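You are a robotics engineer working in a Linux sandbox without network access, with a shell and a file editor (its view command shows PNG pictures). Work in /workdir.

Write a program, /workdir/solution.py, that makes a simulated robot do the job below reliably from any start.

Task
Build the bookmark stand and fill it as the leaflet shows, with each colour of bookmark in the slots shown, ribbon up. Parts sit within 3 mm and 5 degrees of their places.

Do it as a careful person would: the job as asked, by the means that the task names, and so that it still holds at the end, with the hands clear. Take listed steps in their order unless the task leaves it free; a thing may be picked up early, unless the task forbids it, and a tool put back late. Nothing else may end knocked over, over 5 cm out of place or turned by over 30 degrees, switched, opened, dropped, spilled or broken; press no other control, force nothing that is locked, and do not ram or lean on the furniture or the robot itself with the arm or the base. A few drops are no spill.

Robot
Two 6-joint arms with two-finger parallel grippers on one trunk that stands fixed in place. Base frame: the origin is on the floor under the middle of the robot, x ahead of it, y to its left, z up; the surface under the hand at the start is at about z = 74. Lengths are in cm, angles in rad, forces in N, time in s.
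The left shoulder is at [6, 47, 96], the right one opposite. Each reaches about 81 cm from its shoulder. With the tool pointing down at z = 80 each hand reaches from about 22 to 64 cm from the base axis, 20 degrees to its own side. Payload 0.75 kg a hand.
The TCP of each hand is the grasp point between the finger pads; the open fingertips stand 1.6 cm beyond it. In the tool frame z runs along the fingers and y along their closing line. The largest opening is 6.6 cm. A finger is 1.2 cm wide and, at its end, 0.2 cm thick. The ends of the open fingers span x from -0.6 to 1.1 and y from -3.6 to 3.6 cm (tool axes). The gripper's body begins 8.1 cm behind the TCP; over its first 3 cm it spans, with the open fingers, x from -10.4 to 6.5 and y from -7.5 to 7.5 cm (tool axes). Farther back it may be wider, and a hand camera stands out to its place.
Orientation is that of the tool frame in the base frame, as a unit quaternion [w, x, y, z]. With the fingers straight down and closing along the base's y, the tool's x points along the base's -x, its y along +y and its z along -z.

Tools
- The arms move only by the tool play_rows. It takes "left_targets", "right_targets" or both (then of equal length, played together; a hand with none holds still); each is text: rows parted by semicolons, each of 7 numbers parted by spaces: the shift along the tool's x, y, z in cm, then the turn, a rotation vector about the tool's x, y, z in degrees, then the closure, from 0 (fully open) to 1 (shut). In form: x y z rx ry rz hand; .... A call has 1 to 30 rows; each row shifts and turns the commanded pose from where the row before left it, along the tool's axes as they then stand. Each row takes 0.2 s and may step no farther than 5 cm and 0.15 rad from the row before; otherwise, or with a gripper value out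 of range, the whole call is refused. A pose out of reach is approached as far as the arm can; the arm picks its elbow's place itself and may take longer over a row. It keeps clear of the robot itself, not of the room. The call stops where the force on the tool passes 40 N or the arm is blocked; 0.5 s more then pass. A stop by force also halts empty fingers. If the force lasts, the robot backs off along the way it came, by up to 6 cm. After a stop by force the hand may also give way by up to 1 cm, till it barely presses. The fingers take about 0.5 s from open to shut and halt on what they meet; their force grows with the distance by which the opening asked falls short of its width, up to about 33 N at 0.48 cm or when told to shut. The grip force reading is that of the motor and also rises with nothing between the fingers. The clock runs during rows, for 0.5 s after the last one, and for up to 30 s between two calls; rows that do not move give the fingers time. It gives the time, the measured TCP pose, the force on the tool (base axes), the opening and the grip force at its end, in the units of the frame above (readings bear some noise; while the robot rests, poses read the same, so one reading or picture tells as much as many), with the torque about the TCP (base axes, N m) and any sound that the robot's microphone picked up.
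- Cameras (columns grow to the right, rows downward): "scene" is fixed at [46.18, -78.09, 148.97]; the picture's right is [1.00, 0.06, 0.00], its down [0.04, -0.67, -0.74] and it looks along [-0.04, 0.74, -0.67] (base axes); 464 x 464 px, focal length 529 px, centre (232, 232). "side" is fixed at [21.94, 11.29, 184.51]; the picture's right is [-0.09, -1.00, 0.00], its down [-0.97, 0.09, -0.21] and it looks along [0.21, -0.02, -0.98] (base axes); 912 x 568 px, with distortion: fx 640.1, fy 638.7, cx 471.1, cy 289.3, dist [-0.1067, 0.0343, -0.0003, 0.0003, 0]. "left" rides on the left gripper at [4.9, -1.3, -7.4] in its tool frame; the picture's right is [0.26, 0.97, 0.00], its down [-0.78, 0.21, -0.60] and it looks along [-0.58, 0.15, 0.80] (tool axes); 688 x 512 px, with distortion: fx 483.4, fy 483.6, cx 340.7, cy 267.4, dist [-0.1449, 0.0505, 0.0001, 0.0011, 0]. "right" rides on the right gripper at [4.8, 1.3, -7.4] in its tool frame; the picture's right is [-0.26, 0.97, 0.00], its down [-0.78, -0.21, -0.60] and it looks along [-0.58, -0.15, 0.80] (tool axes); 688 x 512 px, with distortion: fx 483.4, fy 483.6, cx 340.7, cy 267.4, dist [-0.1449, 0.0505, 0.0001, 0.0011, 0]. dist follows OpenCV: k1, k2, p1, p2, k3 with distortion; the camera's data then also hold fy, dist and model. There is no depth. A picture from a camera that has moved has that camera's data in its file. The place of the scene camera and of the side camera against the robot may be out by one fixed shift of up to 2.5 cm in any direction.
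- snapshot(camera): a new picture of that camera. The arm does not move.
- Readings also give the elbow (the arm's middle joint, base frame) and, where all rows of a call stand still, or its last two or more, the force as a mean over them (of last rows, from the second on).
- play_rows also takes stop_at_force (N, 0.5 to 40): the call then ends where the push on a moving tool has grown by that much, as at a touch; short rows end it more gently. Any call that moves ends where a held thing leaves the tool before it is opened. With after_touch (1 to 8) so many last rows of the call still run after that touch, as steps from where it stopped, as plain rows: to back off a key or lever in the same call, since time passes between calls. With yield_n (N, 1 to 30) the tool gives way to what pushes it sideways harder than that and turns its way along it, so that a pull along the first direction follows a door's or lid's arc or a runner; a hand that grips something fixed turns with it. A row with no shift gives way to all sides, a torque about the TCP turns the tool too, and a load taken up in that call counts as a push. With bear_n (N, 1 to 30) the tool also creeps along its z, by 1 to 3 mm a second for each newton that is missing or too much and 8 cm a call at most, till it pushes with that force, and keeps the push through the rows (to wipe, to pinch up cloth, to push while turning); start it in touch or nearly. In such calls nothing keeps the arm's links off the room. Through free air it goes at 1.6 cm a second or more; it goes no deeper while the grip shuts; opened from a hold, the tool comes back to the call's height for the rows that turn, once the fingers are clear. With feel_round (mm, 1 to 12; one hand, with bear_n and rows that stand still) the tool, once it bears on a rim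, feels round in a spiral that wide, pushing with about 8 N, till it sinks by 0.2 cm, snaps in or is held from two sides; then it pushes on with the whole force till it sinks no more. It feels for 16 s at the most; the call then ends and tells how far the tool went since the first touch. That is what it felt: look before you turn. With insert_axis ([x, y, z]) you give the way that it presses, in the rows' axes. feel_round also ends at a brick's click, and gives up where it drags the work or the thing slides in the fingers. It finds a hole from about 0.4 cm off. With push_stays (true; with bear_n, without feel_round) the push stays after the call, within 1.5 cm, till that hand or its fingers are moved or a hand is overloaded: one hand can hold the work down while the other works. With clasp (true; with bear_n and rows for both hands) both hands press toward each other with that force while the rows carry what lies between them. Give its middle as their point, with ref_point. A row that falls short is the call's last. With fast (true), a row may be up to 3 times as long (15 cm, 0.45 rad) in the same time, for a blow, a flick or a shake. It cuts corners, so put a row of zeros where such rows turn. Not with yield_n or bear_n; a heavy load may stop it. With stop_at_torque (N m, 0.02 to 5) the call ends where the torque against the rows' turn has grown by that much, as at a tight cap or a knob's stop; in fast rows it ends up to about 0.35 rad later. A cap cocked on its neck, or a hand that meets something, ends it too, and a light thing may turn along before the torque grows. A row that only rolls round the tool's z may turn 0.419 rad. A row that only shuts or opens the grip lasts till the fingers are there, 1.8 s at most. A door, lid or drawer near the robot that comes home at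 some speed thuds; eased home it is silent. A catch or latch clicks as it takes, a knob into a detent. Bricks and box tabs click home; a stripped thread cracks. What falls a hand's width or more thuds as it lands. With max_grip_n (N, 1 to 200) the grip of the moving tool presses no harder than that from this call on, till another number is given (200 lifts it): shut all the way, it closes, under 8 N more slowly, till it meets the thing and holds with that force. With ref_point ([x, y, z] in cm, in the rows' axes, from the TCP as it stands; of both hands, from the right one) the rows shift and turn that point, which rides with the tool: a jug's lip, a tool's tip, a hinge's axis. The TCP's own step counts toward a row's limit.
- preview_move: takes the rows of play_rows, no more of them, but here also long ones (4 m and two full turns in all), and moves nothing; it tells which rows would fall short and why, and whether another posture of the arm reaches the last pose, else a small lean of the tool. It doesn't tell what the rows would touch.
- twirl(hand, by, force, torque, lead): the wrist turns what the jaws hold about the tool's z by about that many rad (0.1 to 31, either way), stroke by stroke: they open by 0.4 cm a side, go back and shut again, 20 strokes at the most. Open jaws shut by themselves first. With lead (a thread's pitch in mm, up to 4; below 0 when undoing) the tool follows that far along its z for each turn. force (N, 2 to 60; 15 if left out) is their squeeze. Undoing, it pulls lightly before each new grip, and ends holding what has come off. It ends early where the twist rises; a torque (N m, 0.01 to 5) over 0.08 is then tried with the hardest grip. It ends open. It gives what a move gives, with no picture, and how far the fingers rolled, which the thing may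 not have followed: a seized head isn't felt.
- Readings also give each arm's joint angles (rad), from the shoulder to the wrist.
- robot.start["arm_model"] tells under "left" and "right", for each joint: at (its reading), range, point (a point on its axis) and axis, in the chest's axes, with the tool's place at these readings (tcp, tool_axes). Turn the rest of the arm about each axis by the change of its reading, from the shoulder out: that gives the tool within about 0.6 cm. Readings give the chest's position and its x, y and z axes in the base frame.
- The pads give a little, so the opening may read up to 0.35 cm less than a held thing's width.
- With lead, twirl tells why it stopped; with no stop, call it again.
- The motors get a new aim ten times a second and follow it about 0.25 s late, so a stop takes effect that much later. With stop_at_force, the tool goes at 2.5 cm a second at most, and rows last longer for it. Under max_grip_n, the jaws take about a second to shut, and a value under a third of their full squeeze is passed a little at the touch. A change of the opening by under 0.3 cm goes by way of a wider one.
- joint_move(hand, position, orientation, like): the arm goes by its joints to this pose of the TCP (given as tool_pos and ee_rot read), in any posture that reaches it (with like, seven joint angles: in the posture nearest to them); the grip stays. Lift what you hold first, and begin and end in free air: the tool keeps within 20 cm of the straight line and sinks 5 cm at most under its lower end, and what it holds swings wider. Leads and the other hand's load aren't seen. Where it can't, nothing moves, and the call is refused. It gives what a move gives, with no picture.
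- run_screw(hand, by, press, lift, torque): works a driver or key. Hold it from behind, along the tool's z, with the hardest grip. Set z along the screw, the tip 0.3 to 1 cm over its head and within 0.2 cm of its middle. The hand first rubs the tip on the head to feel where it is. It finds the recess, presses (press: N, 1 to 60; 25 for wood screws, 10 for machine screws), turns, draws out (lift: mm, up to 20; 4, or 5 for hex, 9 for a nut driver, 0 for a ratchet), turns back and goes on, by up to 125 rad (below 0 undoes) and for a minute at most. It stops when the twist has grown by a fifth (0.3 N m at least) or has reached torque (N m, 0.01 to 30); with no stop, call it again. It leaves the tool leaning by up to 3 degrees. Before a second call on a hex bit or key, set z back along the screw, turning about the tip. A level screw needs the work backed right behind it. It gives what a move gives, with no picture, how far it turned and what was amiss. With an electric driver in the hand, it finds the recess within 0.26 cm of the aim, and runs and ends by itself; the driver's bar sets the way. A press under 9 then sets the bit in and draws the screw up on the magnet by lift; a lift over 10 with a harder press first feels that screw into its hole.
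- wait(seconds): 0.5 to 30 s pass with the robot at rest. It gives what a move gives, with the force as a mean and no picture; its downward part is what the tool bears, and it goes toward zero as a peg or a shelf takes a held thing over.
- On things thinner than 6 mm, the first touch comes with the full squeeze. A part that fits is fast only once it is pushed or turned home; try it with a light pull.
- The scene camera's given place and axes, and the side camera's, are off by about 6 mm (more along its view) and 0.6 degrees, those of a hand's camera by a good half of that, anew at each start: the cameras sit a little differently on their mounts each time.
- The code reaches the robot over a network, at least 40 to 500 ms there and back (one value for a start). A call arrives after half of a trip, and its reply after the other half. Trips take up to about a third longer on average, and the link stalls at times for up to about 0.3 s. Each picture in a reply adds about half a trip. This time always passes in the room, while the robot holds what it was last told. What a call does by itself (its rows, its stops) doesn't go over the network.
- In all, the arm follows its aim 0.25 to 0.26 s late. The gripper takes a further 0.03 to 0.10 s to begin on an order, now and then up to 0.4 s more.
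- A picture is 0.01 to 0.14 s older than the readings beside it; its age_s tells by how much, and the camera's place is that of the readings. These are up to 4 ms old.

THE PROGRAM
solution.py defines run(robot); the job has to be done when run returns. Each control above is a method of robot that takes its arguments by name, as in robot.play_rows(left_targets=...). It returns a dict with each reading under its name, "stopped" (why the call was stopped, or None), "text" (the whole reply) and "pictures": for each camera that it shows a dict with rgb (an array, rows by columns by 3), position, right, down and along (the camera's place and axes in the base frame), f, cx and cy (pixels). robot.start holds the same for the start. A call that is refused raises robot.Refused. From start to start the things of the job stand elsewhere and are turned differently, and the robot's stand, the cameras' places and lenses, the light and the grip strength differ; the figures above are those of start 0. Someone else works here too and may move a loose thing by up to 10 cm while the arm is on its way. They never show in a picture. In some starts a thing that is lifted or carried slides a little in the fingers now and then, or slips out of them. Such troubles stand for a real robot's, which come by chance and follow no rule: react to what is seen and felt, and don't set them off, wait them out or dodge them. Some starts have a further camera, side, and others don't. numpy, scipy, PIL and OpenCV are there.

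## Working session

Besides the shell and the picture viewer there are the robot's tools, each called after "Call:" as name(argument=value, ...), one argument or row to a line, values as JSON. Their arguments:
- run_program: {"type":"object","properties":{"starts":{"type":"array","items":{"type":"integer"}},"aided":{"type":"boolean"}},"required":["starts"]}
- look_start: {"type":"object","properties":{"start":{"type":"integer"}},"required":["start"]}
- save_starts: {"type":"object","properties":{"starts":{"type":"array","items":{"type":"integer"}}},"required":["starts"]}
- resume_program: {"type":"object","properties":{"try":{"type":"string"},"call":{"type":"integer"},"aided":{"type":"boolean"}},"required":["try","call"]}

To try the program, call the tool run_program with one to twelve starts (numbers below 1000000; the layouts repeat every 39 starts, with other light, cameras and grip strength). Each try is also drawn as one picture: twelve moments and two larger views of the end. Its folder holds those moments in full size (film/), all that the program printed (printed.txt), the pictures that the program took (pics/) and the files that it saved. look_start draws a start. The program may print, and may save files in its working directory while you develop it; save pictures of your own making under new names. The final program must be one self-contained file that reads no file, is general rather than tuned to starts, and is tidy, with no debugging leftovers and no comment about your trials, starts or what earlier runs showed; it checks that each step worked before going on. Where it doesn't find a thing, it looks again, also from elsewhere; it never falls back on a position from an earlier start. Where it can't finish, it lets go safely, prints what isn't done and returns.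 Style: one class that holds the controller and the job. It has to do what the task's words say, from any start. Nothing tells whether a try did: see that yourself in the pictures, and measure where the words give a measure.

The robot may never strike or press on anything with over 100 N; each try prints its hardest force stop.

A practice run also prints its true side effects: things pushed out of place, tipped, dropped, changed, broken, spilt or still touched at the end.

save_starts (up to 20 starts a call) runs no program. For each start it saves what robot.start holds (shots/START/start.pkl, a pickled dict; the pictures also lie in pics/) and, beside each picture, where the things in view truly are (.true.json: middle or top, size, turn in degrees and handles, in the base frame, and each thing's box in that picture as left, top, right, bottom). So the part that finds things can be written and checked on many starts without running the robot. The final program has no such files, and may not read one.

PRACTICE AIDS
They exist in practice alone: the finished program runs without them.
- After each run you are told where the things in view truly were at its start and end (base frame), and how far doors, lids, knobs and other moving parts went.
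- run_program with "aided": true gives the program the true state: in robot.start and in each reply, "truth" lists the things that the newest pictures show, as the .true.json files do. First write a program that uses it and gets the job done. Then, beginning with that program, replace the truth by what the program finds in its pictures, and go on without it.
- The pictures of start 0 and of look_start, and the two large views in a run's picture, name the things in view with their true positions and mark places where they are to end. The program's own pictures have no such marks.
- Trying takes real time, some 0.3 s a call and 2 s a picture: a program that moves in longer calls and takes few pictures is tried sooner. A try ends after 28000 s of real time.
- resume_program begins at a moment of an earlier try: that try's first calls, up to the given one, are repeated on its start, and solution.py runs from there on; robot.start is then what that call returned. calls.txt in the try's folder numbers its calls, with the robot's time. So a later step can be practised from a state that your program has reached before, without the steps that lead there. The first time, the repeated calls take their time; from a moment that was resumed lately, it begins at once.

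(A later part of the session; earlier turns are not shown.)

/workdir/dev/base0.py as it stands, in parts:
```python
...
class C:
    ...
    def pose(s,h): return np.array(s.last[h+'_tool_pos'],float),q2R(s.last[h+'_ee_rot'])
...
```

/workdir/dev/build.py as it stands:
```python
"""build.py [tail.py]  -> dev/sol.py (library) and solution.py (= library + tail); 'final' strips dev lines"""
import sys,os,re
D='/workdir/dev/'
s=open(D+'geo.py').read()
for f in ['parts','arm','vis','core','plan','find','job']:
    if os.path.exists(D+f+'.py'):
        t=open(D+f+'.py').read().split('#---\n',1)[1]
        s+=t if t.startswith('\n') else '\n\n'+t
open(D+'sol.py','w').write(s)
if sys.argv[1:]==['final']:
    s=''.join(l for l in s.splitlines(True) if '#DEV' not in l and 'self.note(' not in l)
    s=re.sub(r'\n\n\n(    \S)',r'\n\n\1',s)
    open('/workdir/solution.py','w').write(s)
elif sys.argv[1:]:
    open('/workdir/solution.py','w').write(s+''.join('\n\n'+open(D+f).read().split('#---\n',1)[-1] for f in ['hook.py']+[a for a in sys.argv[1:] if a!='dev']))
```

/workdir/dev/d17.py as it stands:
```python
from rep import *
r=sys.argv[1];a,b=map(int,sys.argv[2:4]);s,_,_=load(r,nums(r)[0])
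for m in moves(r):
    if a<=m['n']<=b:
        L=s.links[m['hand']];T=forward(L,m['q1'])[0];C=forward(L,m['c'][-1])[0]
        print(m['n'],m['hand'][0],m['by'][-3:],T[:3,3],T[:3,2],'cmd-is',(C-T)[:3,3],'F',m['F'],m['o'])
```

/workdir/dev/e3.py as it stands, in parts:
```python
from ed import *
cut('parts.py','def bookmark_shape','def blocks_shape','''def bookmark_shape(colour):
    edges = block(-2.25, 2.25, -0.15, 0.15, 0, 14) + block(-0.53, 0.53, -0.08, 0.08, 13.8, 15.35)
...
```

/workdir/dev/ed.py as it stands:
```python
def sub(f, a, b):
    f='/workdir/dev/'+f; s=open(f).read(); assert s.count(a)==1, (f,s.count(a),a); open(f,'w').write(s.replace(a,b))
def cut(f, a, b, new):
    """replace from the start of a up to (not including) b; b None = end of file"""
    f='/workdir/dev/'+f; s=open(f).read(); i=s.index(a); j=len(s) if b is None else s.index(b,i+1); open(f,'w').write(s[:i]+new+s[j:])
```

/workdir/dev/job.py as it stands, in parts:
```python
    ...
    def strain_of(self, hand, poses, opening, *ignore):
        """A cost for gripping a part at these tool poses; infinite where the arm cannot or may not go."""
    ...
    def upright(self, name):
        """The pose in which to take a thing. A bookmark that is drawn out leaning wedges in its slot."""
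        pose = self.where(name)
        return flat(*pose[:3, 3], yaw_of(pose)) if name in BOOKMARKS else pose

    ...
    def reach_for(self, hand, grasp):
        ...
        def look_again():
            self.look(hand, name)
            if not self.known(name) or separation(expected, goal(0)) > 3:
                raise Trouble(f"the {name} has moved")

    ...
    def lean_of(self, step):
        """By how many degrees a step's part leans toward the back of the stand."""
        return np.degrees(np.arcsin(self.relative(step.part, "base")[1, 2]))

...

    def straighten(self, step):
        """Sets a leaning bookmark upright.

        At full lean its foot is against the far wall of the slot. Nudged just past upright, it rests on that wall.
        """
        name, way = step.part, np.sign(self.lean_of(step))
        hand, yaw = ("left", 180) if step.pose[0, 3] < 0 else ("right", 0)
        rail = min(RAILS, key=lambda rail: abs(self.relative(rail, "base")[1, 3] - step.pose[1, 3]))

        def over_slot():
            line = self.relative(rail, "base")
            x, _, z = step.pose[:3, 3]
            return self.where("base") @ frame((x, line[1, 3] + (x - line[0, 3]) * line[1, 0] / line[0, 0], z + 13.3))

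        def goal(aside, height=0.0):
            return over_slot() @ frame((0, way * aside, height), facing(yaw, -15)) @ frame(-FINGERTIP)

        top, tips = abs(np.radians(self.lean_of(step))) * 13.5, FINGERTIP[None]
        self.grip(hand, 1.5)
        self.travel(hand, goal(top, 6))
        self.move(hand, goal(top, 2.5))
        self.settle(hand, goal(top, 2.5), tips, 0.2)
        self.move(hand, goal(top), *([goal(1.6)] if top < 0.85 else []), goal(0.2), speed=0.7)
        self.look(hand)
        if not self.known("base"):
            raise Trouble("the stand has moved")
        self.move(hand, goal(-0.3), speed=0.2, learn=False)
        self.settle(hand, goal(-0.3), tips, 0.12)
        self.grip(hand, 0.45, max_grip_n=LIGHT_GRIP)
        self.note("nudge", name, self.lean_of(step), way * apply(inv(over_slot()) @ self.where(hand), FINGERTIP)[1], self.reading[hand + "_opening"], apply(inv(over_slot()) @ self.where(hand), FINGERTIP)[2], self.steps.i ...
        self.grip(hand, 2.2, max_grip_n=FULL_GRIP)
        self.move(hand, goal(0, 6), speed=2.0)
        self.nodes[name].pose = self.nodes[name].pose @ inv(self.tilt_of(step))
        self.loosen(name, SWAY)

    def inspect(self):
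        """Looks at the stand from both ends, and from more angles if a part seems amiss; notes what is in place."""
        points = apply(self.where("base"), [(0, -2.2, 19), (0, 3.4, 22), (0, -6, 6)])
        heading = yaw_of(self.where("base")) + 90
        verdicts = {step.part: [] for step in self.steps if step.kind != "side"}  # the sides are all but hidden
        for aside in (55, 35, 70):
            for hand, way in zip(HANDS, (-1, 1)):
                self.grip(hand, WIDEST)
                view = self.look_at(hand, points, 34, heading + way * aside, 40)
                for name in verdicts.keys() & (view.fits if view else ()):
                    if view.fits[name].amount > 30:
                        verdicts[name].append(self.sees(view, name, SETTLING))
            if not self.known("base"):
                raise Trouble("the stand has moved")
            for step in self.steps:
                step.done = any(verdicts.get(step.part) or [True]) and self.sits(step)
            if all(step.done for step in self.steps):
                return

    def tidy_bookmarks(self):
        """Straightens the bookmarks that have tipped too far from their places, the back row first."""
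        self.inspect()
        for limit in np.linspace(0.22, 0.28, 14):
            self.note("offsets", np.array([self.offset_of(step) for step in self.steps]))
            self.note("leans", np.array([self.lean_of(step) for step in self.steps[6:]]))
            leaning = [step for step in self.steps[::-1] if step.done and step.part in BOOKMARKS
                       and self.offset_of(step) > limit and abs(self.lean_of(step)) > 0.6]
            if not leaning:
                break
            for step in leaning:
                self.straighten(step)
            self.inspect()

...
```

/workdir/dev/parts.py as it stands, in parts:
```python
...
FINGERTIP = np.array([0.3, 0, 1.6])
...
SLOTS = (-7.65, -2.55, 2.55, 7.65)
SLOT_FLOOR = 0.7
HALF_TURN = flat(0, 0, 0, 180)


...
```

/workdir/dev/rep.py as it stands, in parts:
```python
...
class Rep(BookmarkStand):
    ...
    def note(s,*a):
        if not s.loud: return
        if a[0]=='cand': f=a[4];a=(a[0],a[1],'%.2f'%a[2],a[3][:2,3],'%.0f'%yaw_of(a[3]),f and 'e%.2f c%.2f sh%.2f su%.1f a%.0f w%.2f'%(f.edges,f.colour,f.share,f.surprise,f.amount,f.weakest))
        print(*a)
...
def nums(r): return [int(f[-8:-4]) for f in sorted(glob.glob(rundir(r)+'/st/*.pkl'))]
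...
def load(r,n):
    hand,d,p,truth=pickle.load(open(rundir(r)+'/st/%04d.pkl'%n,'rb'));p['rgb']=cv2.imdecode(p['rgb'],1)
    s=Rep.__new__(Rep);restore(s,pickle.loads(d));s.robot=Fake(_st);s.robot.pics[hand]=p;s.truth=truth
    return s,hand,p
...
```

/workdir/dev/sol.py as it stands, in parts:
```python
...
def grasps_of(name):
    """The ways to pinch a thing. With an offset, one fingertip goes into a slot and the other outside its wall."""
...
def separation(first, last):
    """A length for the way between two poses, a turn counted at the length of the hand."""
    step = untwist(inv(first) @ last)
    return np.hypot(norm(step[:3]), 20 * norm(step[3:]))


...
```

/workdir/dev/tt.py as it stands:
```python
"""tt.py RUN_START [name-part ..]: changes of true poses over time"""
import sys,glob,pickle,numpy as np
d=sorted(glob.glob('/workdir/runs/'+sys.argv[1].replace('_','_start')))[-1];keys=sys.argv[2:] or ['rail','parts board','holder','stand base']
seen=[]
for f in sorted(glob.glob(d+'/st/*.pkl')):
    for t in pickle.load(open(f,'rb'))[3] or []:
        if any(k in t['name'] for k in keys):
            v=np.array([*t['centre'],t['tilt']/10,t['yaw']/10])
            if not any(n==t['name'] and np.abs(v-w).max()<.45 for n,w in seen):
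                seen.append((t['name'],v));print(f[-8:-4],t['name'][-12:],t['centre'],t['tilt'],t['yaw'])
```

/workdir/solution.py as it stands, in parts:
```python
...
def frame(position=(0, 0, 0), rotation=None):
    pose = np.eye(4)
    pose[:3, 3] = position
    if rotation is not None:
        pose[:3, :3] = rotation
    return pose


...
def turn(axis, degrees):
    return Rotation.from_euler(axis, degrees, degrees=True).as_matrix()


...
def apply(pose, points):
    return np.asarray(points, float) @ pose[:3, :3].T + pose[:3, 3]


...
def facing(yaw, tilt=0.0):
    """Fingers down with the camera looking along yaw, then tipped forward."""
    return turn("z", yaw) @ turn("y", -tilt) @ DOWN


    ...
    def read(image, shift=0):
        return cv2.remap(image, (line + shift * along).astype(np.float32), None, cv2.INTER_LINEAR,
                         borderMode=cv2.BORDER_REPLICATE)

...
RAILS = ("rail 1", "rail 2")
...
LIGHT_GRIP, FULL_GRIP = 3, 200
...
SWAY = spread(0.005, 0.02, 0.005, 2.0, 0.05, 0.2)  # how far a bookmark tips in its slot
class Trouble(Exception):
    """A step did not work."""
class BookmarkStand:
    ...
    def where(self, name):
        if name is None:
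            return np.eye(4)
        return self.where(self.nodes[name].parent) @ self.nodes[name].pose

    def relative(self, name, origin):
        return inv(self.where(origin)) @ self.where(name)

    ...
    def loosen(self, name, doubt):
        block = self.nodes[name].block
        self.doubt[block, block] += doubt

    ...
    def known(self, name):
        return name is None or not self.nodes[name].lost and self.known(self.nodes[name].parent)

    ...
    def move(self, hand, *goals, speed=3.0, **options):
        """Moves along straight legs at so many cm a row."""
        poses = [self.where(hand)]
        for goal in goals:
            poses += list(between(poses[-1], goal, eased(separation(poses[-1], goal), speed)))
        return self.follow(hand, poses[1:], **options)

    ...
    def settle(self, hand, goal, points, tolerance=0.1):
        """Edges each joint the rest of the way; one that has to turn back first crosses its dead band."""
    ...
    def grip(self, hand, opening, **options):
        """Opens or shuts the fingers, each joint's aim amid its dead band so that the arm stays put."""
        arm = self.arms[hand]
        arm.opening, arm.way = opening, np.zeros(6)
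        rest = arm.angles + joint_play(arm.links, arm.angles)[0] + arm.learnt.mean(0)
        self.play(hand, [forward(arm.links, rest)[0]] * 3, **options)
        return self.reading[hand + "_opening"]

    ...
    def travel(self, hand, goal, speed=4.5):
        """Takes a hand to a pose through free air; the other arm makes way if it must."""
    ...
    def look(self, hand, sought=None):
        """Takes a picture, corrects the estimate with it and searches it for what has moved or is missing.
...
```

```bash
cd /workdir/dev; export OMP_NUM_THREADS=1; python3 - <<'E'
s=open('job.py').read()
a=s.index("    def straighten(self, step):");b=s.index("    def inspect(self):")
s=s[:a]+'''    def straighten(self, step):
        """Sets a leaning bookmark upright.

        At full lean its foot is against the far wall of the slot. Flicked just past upright, it rests on that wall.
        A slight lean can be made full either way; mostly the way is taken that makes up for the slot's own offset.
        """
        node, lean, (x, y, z) = self.nodes[step.part], self.lean_of(step), step.pose[:3, 3]
        hand, yaw = ("left", 180) if x < 0 else ("right", 0)
        rail = min(RAILS, key=lambda rail: abs(self.relative(rail, "base")[1, 3] - y))

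        def slot():
            line = self.relative(rail, "base")
            return line[1, 3] + (x - line[0, 3]) * line[1, 0] / line[0, 0]

        def goal(aside, height=0.0):
            tips = frame((x, slot() + way * aside, z + 13.3 + height), facing(yaw, -15))
            return self.where("base") @ tips @ frame(-FINGERTIP)

        def expect_lean(degrees):
            node.pose = frame(node.pose[:3, 3], turn("x", self.lean_of(step) - degrees) @ node.pose[:3, :3])
            self.loosen(step.part, SWAY)

        way = np.sign(lean if abs(lean) > 2.5 else slot() - y + self.rng.normal(0.03, 0.04))
        self.grip(hand, 3.2)
        self.travel(hand, goal(0, 6))
        self.move(hand, goal(0, 2.5))
        self.settle(hand, goal(0, 2.5), FINGERTIP[None], 0.2)
        self.move(hand, goal(0), goal(0.8), speed=0.7)
        self.grip(hand, 1.5, max_grip_n=LIGHT_GRIP)
        if 0 < way * lean < FULL_LEAN - 0.5:
            self.move(hand, goal(1.7), goal(0.8), speed=0.7)
        expect_lean(way * FULL_LEAN)
        self.look(hand)
        if not self.known("base"):
            raise Trouble("the stand has moved")
        self.move(hand, goal(-0.3), speed=0.2, learn=False)
        self.settle(hand, goal(-0.3), FINGERTIP[None], 0.12)
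        self.grip(hand, 0.95)
        self.note("nudge", step.part, lean, way * (apply(self.relative(hand, "base"), FINGERTIP)[1] - slot()), self.reading[hand + "_opening"], slot() - y, self.steps.index(step) - 6, 0, 0.95, 0 if way * lean < 0 else 1 if way * lean < FULL_LEAN - 0.5 else 2, -0.3, way)
        self.grip(hand, 3.2, max_grip_n=FULL_GRIP)
        self.move(hand, goal(0, 6), speed=2.0)
        expect_lean(0)

'''+s[b:]
s=s.replace("np.linspace(0.22, 0.28, 14)","np.linspace(0.19, 0.27, 18)")
open('job.py','w').write(s)
from ed import *
sub('parts.py','SLOT_FLOOR = 0.7\n','SLOT_FLOOR = 0.7\nFULL_LEAN = 4.7  # degrees by which its slot lets a bookmark tip\n')
E
python3 build.py dev; python3 - <<'E'
from rep import *
import inspect
print(inspect.getsource(turn));print(inspect.getsource(frame))
print(np.degrees(np.arcsin((turn('x',-4.7))[1,2])))
E
python3 rep.py 050_1008:193 202; python3 d17.py 050_1008 190 200 | cut -c1-170; python3 tt.py 050_1008 | grep -i "rail" | head -12 | cut -c1-200
```

```text
def turn(axis, degrees):
    return Rotation.from_euler(axis, degrees, degrees=True).as_matrix()

def frame(position=(0, 0, 0), rotation=None):
    pose = np.eye(4)
    pose[:3, 3] = position
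    if rotation is not None:
        pose[:3, :3] = rotation
    return pose

4.7
190 l ['pick_up', 'reach_for', 'grip'] [50.6 28.  87. ] [ 0.03 -0.06 -1.  ] cmd-is [ 0.63 -0.01  1.33] F [-6.6, 2.0, -0.6] 4.0
191 l ['reach_for', 'move', 'follow'] [50.43 28.09 80.4 ] [ 0.03 -0.06 -1.  ] cmd-is [ 0.08 -0.24  0.53] F [2.0, -0.5, 3.0] 4.0
193 l ['reach_for', 'move', 'follow'] [52.6  30.02 80.38] [ 0.03 -0.05 -1.  ] cmd-is [0.63 0.08 0.95] F [-8.1, 1.1, 0.8] 4.0
195 l ['pick_up', 'reach_for', 'grip'] [52.69 30.04 80.5 ] [ 0.03 -0.05 -1.  ] cmd-is [ 0.58 -0.08  1.27] F [-1.3, 0.6, -0.9] 4.0
196 l ['reach_for', 'move', 'follow'] [53.19 29.88 79.95] [ 0.06 -0.06 -1.  ] cmd-is [-0.54 -0.11 -2.15] F [-13.9, 5.6, 31.7] 3.8
197 l ['pick_up', 'reach_for', 'grip'] [53.29 29.78 79.96] [ 0.07 -0.07 -1.  ] cmd-is [ 0.41 -0.04  1.07] F [0.6, -0.3, 0.0] 0.0
198 l ['pick_up', 'reach_for', 'grip'] [53.29 29.78 79.96] [ 0.07 -0.07 -1.  ] cmd-is [ 0.51 -0.13  1.09] F [0.6, 0.5, 2.9] 3.96
199 l ['reach_for', 'move', 'follow'] [52.51 30.08 80.64] [ 0.03 -0.05 -1.  ] cmd-is [ 0.86 -0.28  2.25] F [0.5, -0.1, -3.8] 4.0
200 l ['back_off', 'move', 'follow'] [52.4  30.11 84.57] [ 0.03 -0.05 -1.  ] cmd-is [ 0.81 -0.29  2.2 ] F [-0.9, 0.1, -4.0] 4.0
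0001 slotted rail [36.8, 33.7, 75.5] 3 -55.0
0001 slotted rail [34.1, -2.0, 75.1] 0 85.0
0027 slotted rail [50.6, 27.6, 75.9] 0 90.0
0166 slotted rail [31.6, 3.6, 84.2] 12 90.0
0169 slotted rail [33.0, 3.3, 82.9] 10 91.0
0175 slotted rail [33.2, 3.5, 82.0] 11 90.0
0178 slotted rail [33.3, 3.3, 81.3] 11 90.0
0183 slotted rail [33.3, 3.4, 80.8] 10 91.0
0187 slotted rail [33.3, 3.5, 80.5] 0 91.0
0193 slotted rail [52.5, 29.8, 75.9] 0 90.0
0206 slotted rail [53.0, 29.7, 75.9] 0 90.0
0222 slotted rail [28.0, 3.6, 80.9] 0 91.0
```

View /workdir/my/m.jpg

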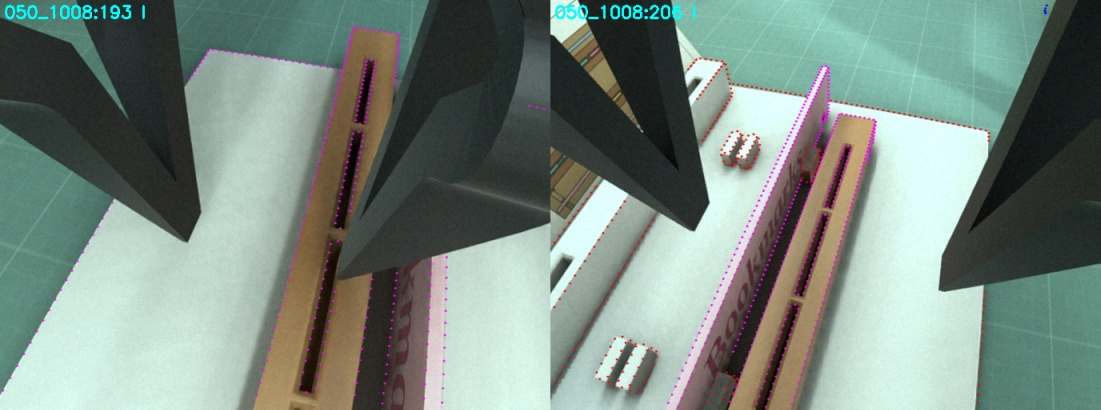

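```bash
cd /workdir/dev; export OMP_NUM_THREADS=1; python3 - <<'E'
from ed import *
sub('job.py','''            if not self.known(name) or separation(expected, goal(0)) > 3:
''','''            barred = self.strain_of(hand, goal(0)[None], grasp.opening, name) == np.inf
            if not self.known(name) or separation(expected, goal(0)) > (1 if barred else 3):
''')
E
python3 build.py dev; python3 - <<'E'
from rep import *
for n in (190,193,195):
    n=min(nums('050_1008'),key=lambda m:abs(m-n));s,h,p=load('050_1008',n);Rep.loud=False;s.look(h,'rail 2')
    G=[g for g in grasps_of('rail 2') if tuple(g.point)==(0,0,.55) and abs(g.tool[2,0])<.01]
    print(n,s.where('rail 2')[:3,3],[s.strain_of(h,(s.where('rail 2')@g.tool)[None],g.opening,'rail 2') for g in G])
E
```

```text
190 [50.06 27.97 74.86] [0.37451512000383186, 0.37355443043685604]
193 [52.15 29.94 74.85] [inf, inf]
195 [52.14 29.95 74.85] [inf, inf]
```

Call:
run_program(
  starts=[127,144,145,163,167,170,1008,1019],
  aided=true,
)

```text
start 127: the program ran to its end; ended at 2037 s after 1002 calls; force stops 0; side effects: none; picture: runs/051_start127/film.png
truly, at the start (base frame, cm): bookmark stand base middle [51.9, -6.2, 74.7], turned -179.0 degrees; stepped side middle [63.3, 35.9, 80.1], turned -89.0 degrees; stepped side middle [63.6, 21.5, 80.1], turned -89.0 degrees; slotted rail middle [50.1, 17.9, 75.9], turned -89.0 degrees; slotted rail middle [34.8, 19.4, 75.1], turned 77.0 degrees; pink sign middle [54.9, 28.6, 76.8], turned -89.0 degrees; blue back board middle [59.1, 28.6, 77.6], turned -89.0 degrees; green bookmark middle [58.6, -34.6, 82.7], turned -87.0 degrees; pink bookmark middle [50.0, -40.9, 82.7], turned -87.0 degrees; yellow bookmark middle [48.7, -23.5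, 82.7], turned -87.0 degrees; blue bookmark middle [58.0, -28.8, 82.7], turned -87.0 degrees; yellow bookmark middle [59.0, -40.4, 82.7], turned -87.0 degrees; blue bookmark middle [49.7, -35.1, 82.7], turned -87.0 degrees; green bookmark middle [49.3, -29.3, 82.7], turned -87.0 degrees; pink bookmark middle [58.0, -23.0, 82.7], turned -87.0 degrees
truly, at the end (base frame, cm): bookmark stand base middle [29.6, 4.1, 74.7], turned -91.0 degrees; stepped side middle [29.4, -7.1, 77.7], turned -1.0 degrees; stepped side middle [29.8, 15.3, 77.7], turned -1.0 degrees; slotted rail middle [27.4, 4.2, 77.3], turned -91.0 degrees; slotted rail middle [33.0, 4.1, 80.5], turned -91.0 degrees; pink sign middle [24.2, 4.2, 77.6], turned -91.0 degrees; blue back board middle [35.0, 4.0, 81.4], turned -91.0 degrees; green bookmark middle [32.8, 1.6, 87.8], turned -91.0 degrees; pink bookmark middle [27.2, 6.8, 84.6], turned -91.0 degrees; yellow bookmark middle [27.1, 1.7, 84.6], turned -91.0 degrees; blue bookmark middle [32.9, 6.7, 87.8], turned -91.0 degrees; yellow bookmark middle [33.1, 11.8, 87.8], turned -91.0 degrees; blue bookmark middle [27.0, -3.4, 84.6], turned -91.0 degrees; green bookmark middle [27.4, 11.8, 84.6], turned -91.0 degrees; pink bookmark middle [32.7, -3.5, 87.8], turned -91.0 degrees; bookmark holder middle [53.8, -32.0, 75.6], turned -87.0 degrees
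Trouble: the right arm did not get all the way: out of reach.
The stand is built and filled.

start 144: the program ran to its end; ended at 1215 s after 682 calls; force stops 0; side effects: none; picture: runs/051_start144/film.png
truly, at the start (base frame, cm): bookmark stand base middle [38.8, 0.2, 74.7], turned 157.0 degrees; stepped side middle [58.9, 39.7, 80.1], turned -90.0 degrees; stepped side middle [58.9, 25.3, 80.1], turned -90.0 degrees; slotted rail middle [38.8, 37.3, 75.9], turned 98.0 degrees; slotted rail middle [45.6, 35.5, 75.9], turned 88.0 degrees; pink sign middle [50.3, 32.5, 76.8], turned -90.0 degrees; blue back board middle [54.5, 32.5, 77.6], turned -90.0 degrees; green bookmark middle [53.3, -29.4, 82.7], turned -88.0 degrees; pink bookmark middle [44.5, -35.5, 82.7], turned -88.0 degrees; yellow bookmark middle [43.7, -18.1, 82.7], turned -88.0 degrees; blue bookmark middle [52.8, -23.7, 82.7], turned -88.0 degrees; yellow bookmark middle [53.5, -35.2, 82.7], turned -88.0 degrees; blue bookmark middle [44.3, -29.7, 82.7], turned -88.0 degrees; green bookmark middle [44.2, -23.9, 82.7], turned -88.0 degrees; pink bookmark middle [53.0, -17.8, 82.7], turned -88.0 degrees; wood parts board middle [49.5, 32.5, 75.9], turned -90.0 degrees
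truly, at the end (base frame, cm): bookmark stand base middle [29.1, 4.4, 74.7], turned 92.0 degrees; stepped side middle [29.5, -6.8, 77.7], turned 2.0 degrees; stepped side middle [28.8, 15.6, 77.7], turned 2.0 degrees; slotted rail middle [27.0, 4.3, 77.3], turned -88.0 degrees; slotted rail middle [32.6, 4.5, 80.5], turned -88.0 degrees; pink sign middle [23.7, 4.2, 77.6], turned -88.0 degrees; blue back board middle [34.5, 4.5, 81.4], turned -88.0 degrees; green bookmark middle [32.5, 2.0, 87.8], turned -88.0 degrees; pink bookmark middle [26.7, 6.9, 84.6], turned -88.0 degrees; yellow bookmark middle [27.1, 1.8, 84.6], turned -89.0 degrees; blue bookmark middle [32.5, 7.1, 87.8], turned -88.0 degrees; yellow bookmark middle [32.4, 12.2, 87.8], turned -88.0 degrees; blue bookmark middle [27.1, -3.3, 84.6], turned -88.0 degrees; green bookmark middle [26.6, 12.0, 84.6], turned -88.0 degrees; pink bookmark middle [33.0, -3.0, 87.8], turned -88.0 degrees; bookmark holder middle [48.6, -26.7, 75.6], turned -88.0 degrees
The stand is built and filled.

start 145: the program ran to its end; ended at 1159 s after 667 calls; force stops 0; side effects: none; picture: runs/051_start145/film.png
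truly, at the start (base frame, cm): bookmark stand base middle [41.3, -7.6, 74.7], turned -25.0 degrees; stepped side middle [59.0, 32.5, 80.1], turned -91.0 degrees; stepped side middle [58.8, 18.1, 80.1], turned -91.0 degrees; slotted rail middle [39.1, 34.1, 75.9], turned -81.0 degrees; slotted rail middle [45.7, 25.5, 75.9], turned -91.0 degrees; pink sign middle [50.3, 25.4, 76.8], turned -91.0 degrees; blue back board middle [54.5, 25.3, 77.6], turned -91.0 degrees; green bookmark middle [53.4, -40.8, 82.7], turned -87.0 degrees; pink bookmark middle [44.7, -47.1, 82.7], turned -87.0 degrees; yellow bookmark middle [43.4, -29.8, 82.7], turned -87.0 degrees; blue bookmark middle [52.7, -35.0, 82.7], turned -87.0 degrees; yellow bookmark middle [53.7, -46.6, 82.7], turned -87.0 degrees; blue bookmark middle [44.4, -41.3, 82.7], turned -87.0 degrees; green bookmark middle [44.0, -35.6, 82.7], turned -87.0 degrees; pink bookmark middle [52.7, -29.2, 82.7], turned -87.0 degrees; bookmark holder middle [48.5, -38.2, 75.6], turned -87.0 degrees
truly, at the end (base frame, cm): bookmark stand base middle [29.4, 3.9, 74.7], turned -88.0 degrees; stepped side middle [29.8, -7.3, 77.7], turned 2.0 degrees; stepped side middle [29.0, 15.1, 77.7], turned 2.0 degrees; slotted rail middle [32.8, 4.1, 80.5], turned 92.0 degrees; slotted rail middle [27.2, 3.8, 77.3], turned 92.0 degrees; pink sign middle [24.0, 3.7, 77.6], turned -88.0 degrees; blue back board middle [34.8, 4.1, 81.4], turned -88.0 degrees; green bookmark middle [32.8, 1.6, 87.8], turned 92.0 degrees; pink bookmark middle [27.1, 6.4, 84.6], turned 91.0 degrees; yellow bookmark middle [27.3, 1.4, 84.6], turned 91.0 degrees; blue bookmark middle [32.7, 6.6, 87.8], turned 92.0 degrees; yellow bookmark middle [32.3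, 11.8, 87.8], turned 92.0 degrees; blue bookmark middle [27.5, -3.9, 84.6], turned 91.0 degrees; green bookmark middle [26.8, 11.4, 84.6], turned 92.0 degrees; pink bookmark middle [32.9, -3.6, 87.8], turned 92.0 degrees; bookmark holder middle [48.5, -38.2, 75.6], turned -87.0 degrees
The stand is built and filled.

start 163: the program ran to its end; ended at 963 s after 545 calls; force stops 0; side effects: none; picture: runs/051_start163/film.png
truly, at the start (base frame, cm): bookmark stand base middle [48.6, 5.8, 74.7], turned -140.0 degrees; stepped side middle [63.9, 44.7, 80.1], turned -90.0 degrees; stepped side middle [63.9, 30.3, 80.1], turned -90.0 degrees; slotted rail middle [46.3, 36.4, 75.9], turned 77.0 degrees; slotted rail middle [33.3, 42.5, 75.1], turned -69.0 degrees; pink sign middle [55.3, 37.5, 76.8], turned -90.0 degrees; blue back board middle [59.5, 37.5, 77.6], turned -90.0 degrees; green bookmark middle [59.5, -26.3, 82.7], turned -83.0 degrees; pink bookmark middle [51.3, -33.2, 82.7], turned -83.0 degrees; yellow bookmark middle [48.7, -16.0, 82.7], turned -83.0 degrees; blue bookmark middle [58.4, -20.6, 82.7], turned -83.0 degrees; yellow bookmark middle [60.2, -32.1, 82.7], turned -83.0 degrees; blue bookmark middle [50.5, -27.5, 82.7], turned -83.0 degrees; green bookmark middle [49.8, -21.7, 82.7], turned -83.0 degrees; pink bookmark middle [58.0, -14.8, 82.7], turned -83.0 degrees; wood parts board middle [54.5, 37.5, 75.9], turned -90.0 degrees
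truly, at the end (base frame, cm): bookmark stand base middle [29.4, 3.7, 74.7], turned -92.0 degrees; stepped side middle [29.0, -7.5, 77.7], turned -2.0 degrees; stepped side middle [29.7, 14.9, 77.7], turned -2.0 degrees; slotted rail middle [32.7, 3.6, 80.5], turned -92.0 degrees; slotted rail middle [27.1, 3.8, 77.3], turned 88.0 degrees; pink sign middle [23.9, 3.9, 77.6], turned -92.0 degrees; blue back board middle [34.7, 3.6, 81.4], turned -92.0 degrees; green bookmark middle [32.8, 1.0, 87.8], turned -92.0 degrees; pink bookmark middle [27.3, 6.3, 84.6], turned -92.0 degrees; yellow bookmark middle [27.2, 1.1, 84.6], turned 88.0 degrees; blue bookmark middle [32.6, 6.1, 87.8], turned -92.0 degrees; yellow bookmark middle [32.8, 11.2, 87.8], turned -92.0 degrees; blue bookmark middle [27.0, -3.9, 84.6], turned -92.0 degrees; green bookmark middle [27.3, 11.4, 84.6], turned -92.0 degrees; pink bookmark middle [32.5, -4.0, 87.8], turned -92.0 degrees; wood parts board middle [54.4, 37.5, 75.9], turned -90.0 degrees
The stand is built and filled.

start 167: the program ran to its end; ended at 1374 s after 791 calls; force stops 0; side effects: none; picture: runs/051_start167/film.png
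truly, at the start (base frame, cm): bookmark stand base middle [48.5, 1.7, 74.7], turned -83.0 degrees; stepped side middle [58.9, 39.7, 80.1], turned -90.0 degrees; stepped side middle [58.9, 25.3, 80.1], turned -90.0 degrees; slotted rail middle [40.3, 32.5, 75.9], turned -90.0 degrees; slotted rail middle [32.6, 22.9, 75.1], turned 87.0 degrees; pink sign middle [50.3, 32.5, 76.8], turned -90.0 degrees; blue back board middle [54.5, 32.5, 77.6], turned -90.0 degrees; green bookmark middle [53.2, -29.9, 82.7], turned -90.0 degrees; pink bookmark middle [44.2, -35.7, 82.7], turned -90.0 degrees; yellow bookmark middle [43.9, -18.3, 82.7], turned -90.0 degrees; blue bookmark middle [52.9, -24.1, 82.7], turned -90.0 degrees; yellow bookmark middle [53.2, -35.7, 82.7], turned -90.0 degrees; blue bookmark middle [44.2, -29.9, 82.7], turned -90.0 degrees; green bookmark middle [44.2, -24.1, 82.7], turned -90.0 degrees; pink bookmark middle [53.2, -18.3, 82.7], turned -90.0 degrees; bookmark holder middle [48.5, -27.0, 75.6], turned -90.0 degrees
truly, at the end (base frame, cm): bookmark stand base middle [29.6, 3.8, 74.7], turned -88.0 degrees; stepped side middle [30.0, -7.3, 77.7], turned 2.0 degrees; stepped side middle [29.2, 15.1, 77.7], turned 2.0 degrees; slotted rail middle [33.0, 4.0, 80.5], turned -88.0 degrees; slotted rail middle [27.4, 3.8, 77.3], turned 92.0 degrees; pink sign middle [24.3, 3.7, 77.6], turned -88.0 degrees; blue back board middle [35.0, 4.0, 81.4], turned -88.0 degrees; green bookmark middle [33.0, 1.5, 87.8], turned -88.0 degrees; pink bookmark middle [27.2, 6.3, 84.6], turned -88.0 degrees; yellow bookmark middle [27.4, 1.3, 84.6], turned -88.0 degrees; blue bookmark middle [33.0, 6.6, 87.8], turned -88.0 degrees; yellow bookmark middle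 [32.8, 11.6, 87.8], turned -88.0 degrees; blue bookmark middle [27.5, -3.9, 84.6], turned -88.0 degrees; green bookmark middle [27.2, 11.4, 84.6], turned -89.0 degrees; pink bookmark middle [33.1, -3.7, 87.8], turned -88.0 degrees; bookmark holder middle [48.5, -27.0, 75.6], turned -90.0 degrees
The stand is built and filled.

start 170: the program ran to its end; ended at 1185 s after 690 calls; force stops 0; side effects: none; picture: runs/051_start170/film.png
truly, at the start (base frame, cm): bookmark stand base middle [43.1, 5.7, 74.7], turned -22.0 degrees; stepped side middle [58.9, 44.7, 80.1], turned -90.0 degrees; stepped side middle [58.9, 30.3, 80.1], turned -90.0 degrees; slotted rail middle [37.0, 45.5, 75.7], turned -106.0 degrees; slotted rail middle [45.7, 37.5, 75.9], turned -90.0 degrees; pink sign middle [50.3, 37.5, 76.8], turned -90.0 degrees; blue back board middle [54.5, 37.5, 77.6], turned -90.0 degrees; green bookmark middle [54.5, -26.3, 82.7], turned -79.0 degrees; pink bookmark middle [46.7, -33.6, 82.7], turned -79.0 degrees; yellow bookmark middle [43.2, -16.6, 82.7], turned -79.0 degrees; blue bookmark middle [53.1, -20.6, 82.7], turned -79.0 degrees; yellow bookmark middle [55.6, -32.0, 82.7], turned -79.0 degrees; blue bookmark middle [45.6, -27.9, 82.7], turned -79.0 degrees; green bookmark middle [44.6, -22.2, 82.7], turned -79.0 degrees; pink bookmark middle [52.4, -14.9, 82.7], turned -79.0 degrees; bookmark holder middle [49.4, -24.3, 75.6], turned -79.0 degrees
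truly, at the end (base frame, cm): bookmark stand base middle [29.5, 4.1, 74.7], turned -88.0 degrees; stepped side middle [29.9, -7.1, 77.7], turned 2.0 degrees; stepped side middle [29.0, 15.3, 77.7], turned 2.0 degrees; slotted rail middle [32.9, 4.3, 80.5], turned 92.0 degrees; slotted rail middle [27.3, 4.0, 77.3], turned 92.0 degrees; pink sign middle [24.1, 3.8, 77.6], turned -88.0 degrees; blue back board middle [34.8, 4.3, 81.4], turned -88.0 degrees; green bookmark middle [32.7, 1.7, 87.8], turned -88.0 degrees; pink bookmark middle [27.1, 6.6, 84.6], turned -88.0 degrees; yellow bookmark middle [27.2, 1.5, 84.6], turned -88.0 degrees; blue bookmark middle [32.6, 6.9, 87.8], turned -88.0 degrees; yellow bookmark middle [32.4, 12.0, 87.8], turned -88.0 degrees; blue bookmark middle [27.7, -3.5, 84.6], turned -88.0 degrees; green bookmark middle [26.7, 11.7, 84.6], turned -88.0 degrees; pink bookmark middle [33.0, -3.3, 87.8], turned -88.0 degrees; wood parts board middle [49.5, 37.5, 75.9], turned -90.0 degrees
The stand is built and filled.

start 1008: the program ran to its end; ended at 1868 s after 889 calls; force stops 0; side effects: none; picture: runs/051_start1008/film.png
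truly, at the start (base frame, cm): bookmark stand base middle [54.4, -3.2, 74.7], turned -84.0 degrees; stepped side middle [63.9, 34.7, 80.1], turned -90.0 degrees; stepped side middle [63.9, 20.3, 80.1], turned -90.0 degrees; slotted rail middle [36.8, 33.7, 75.5], turned -55.0 degrees; slotted rail middle [34.1, -2.0, 75.1], turned 85.0 degrees; pink sign middle [55.3, 27.5, 76.8], turned -90.0 degrees; blue back board middle [59.5, 27.5, 77.6], turned -90.0 degrees; green bookmark middle [59.6, -34.6, 82.7], turned -81.0 degrees; pink bookmark middle [51.6, -41.7, 82.7], turned -81.0 degrees; yellow bookmark middle [48.6, -24.6, 82.7], turned -81.0 degrees; blue bookmark middle [58.4, -28.9, 82.7], turned -81.0 degrees; yellow bookmark middle [60.5, -40.3, 82.7], turned -81.0 degrees; blue bookmark middle [50.7, -36.0, 82.7], turned -81.0 degrees; green bookmark middle [49.8, -30.3, 82.7], turned -81.0 degrees; pink bookmark middle [57.8, -23.1, 82.7], turned -81.0 degrees
truly, at the end (base frame, cm): bookmark stand base middle [30.0, 3.7, 74.7], turned -89.0 degrees; stepped side middle [30.1, -7.5, 77.7], turned 1.0 degrees; stepped side middle [29.9, 14.9, 77.7], turned 1.0 degrees; slotted rail middle [33.4, 3.7, 80.5], turned -89.0 degrees; slotted rail middle [27.8, 3.7, 77.3], turned -89.0 degrees; pink sign middle [24.6, 3.6, 77.6], turned -89.0 degrees; blue back board middle [35.4, 3.7, 81.4], turned -89.0 degrees; green bookmark middle [33.2, 1.2, 87.8], turned -89.0 degrees; pink bookmark middle [27.6, 6.2, 84.6], turned -89.0 degrees; yellow bookmark middle [27.9, 1.2, 84.6], turned -91.0 degrees; blue bookmark middle [33.2, 6.4, 87.8], turned -89.0 degrees; yellow bookmark middle [33.2, 11.4, 87.8], turned -89.0 degrees; blue bookmark middle [27.9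, -4.0, 84.6], turned -90.0 degrees; green bookmark middle [27.6, 11.3, 84.6], turned -89.0 degrees; pink bookmark middle [33.2, -3.9, 87.8], turned -89.0 degrees; bookmark holder middle [54.4, -32.5, 75.6], turned -81.0 degrees
The stand is built and filled.

start 1019: the program ran to its end; ended at 1008 s after 583 calls; force stops 0; side effects: none; picture: runs/051_start1019/film.png
truly, at the start (base frame, cm): bookmark stand base middle [44.1, -2.5, 74.7], turned -167.0 degrees; stepped side middle [63.9, 34.7, 80.1], turned -90.0 degrees; stepped side middle [63.9, 20.3, 80.1], turned -90.0 degrees; slotted rail middle [36.5, 21.7, 75.5], turned -126.0 degrees; slotted rail middle [50.7, 27.5, 75.9], turned -90.0 degrees; pink sign middle [55.3, 27.5, 76.8], turned -90.0 degrees; blue back board middle [59.5, 27.5, 77.6], turned -90.0 degrees; green bookmark middle [58.2, -34.9, 82.7], turned -90.0 degrees; pink bookmark middle [49.2, -40.7, 82.7], turned -90.0 degrees; yellow bookmark middle [48.9, -23.3, 82.7], turned -90.0 degrees; blue bookmark middle [57.9, -29.1, 82.7], turned -90.0 degrees; yellow bookmark middle [58.2, -40.7, 82.7], turned -90.0 degrees; blue bookmark middle [49.2, -34.9, 82.7], turned -90.0 degrees; green bookmark middle [49.2, -29.1, 82.7], turned -90.0 degrees; pink bookmark middle [58.2, -23.3, 82.7], turned -90.0 degrees; bookmark holder middle [53.5, -32.0, 75.6], turned -90.0 degrees
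truly, at the end (base frame, cm): bookmark stand base middle [29.8, 3.7, 74.7], turned -93.0 degrees; stepped side middle [29.2, -7.4, 77.7], turned -3.0 degrees; stepped side middle [30.3, 14.9, 77.7], turned -3.0 degrees; slotted rail middle [33.2, 3.6, 80.5], turned 87.0 degrees; slotted rail middle [27.6, 3.9, 77.3], turned 87.0 degrees; pink sign middle [24.4, 4.0, 77.6], turned -93.0 degrees; blue back board middle [35.1, 3.5, 81.4], turned -93.0 degrees; green bookmark middle [32.9, 1.2, 87.8], turned -92.0 degrees; pink bookmark middle [27.7, 6.4, 84.6], turned -94.0 degrees; yellow bookmark middle [27.3, 1.4, 84.6], turned 87.0 degrees; blue bookmark middle [33.5, 6.2, 87.8], turned -93.0 degrees; yellow bookmark middle [33.6, 11.3, 87.8], turned -92.0 degrees; blue bookmark middle [27.3, -3.7, 84.6], turned -93.0 degrees; green bookmark middle [27.8, 11.6, 84.6], turned -93.0 degrees; pink bookmark middle [32.7, -4.0, 87.8], turned -93.0 degrees; bookmark holder middle [53.5, -32.0, 75.6], turned -90.0 degrees
Trouble: the rail 1 slipped out of the fingers.
The stand is built and filled.
```

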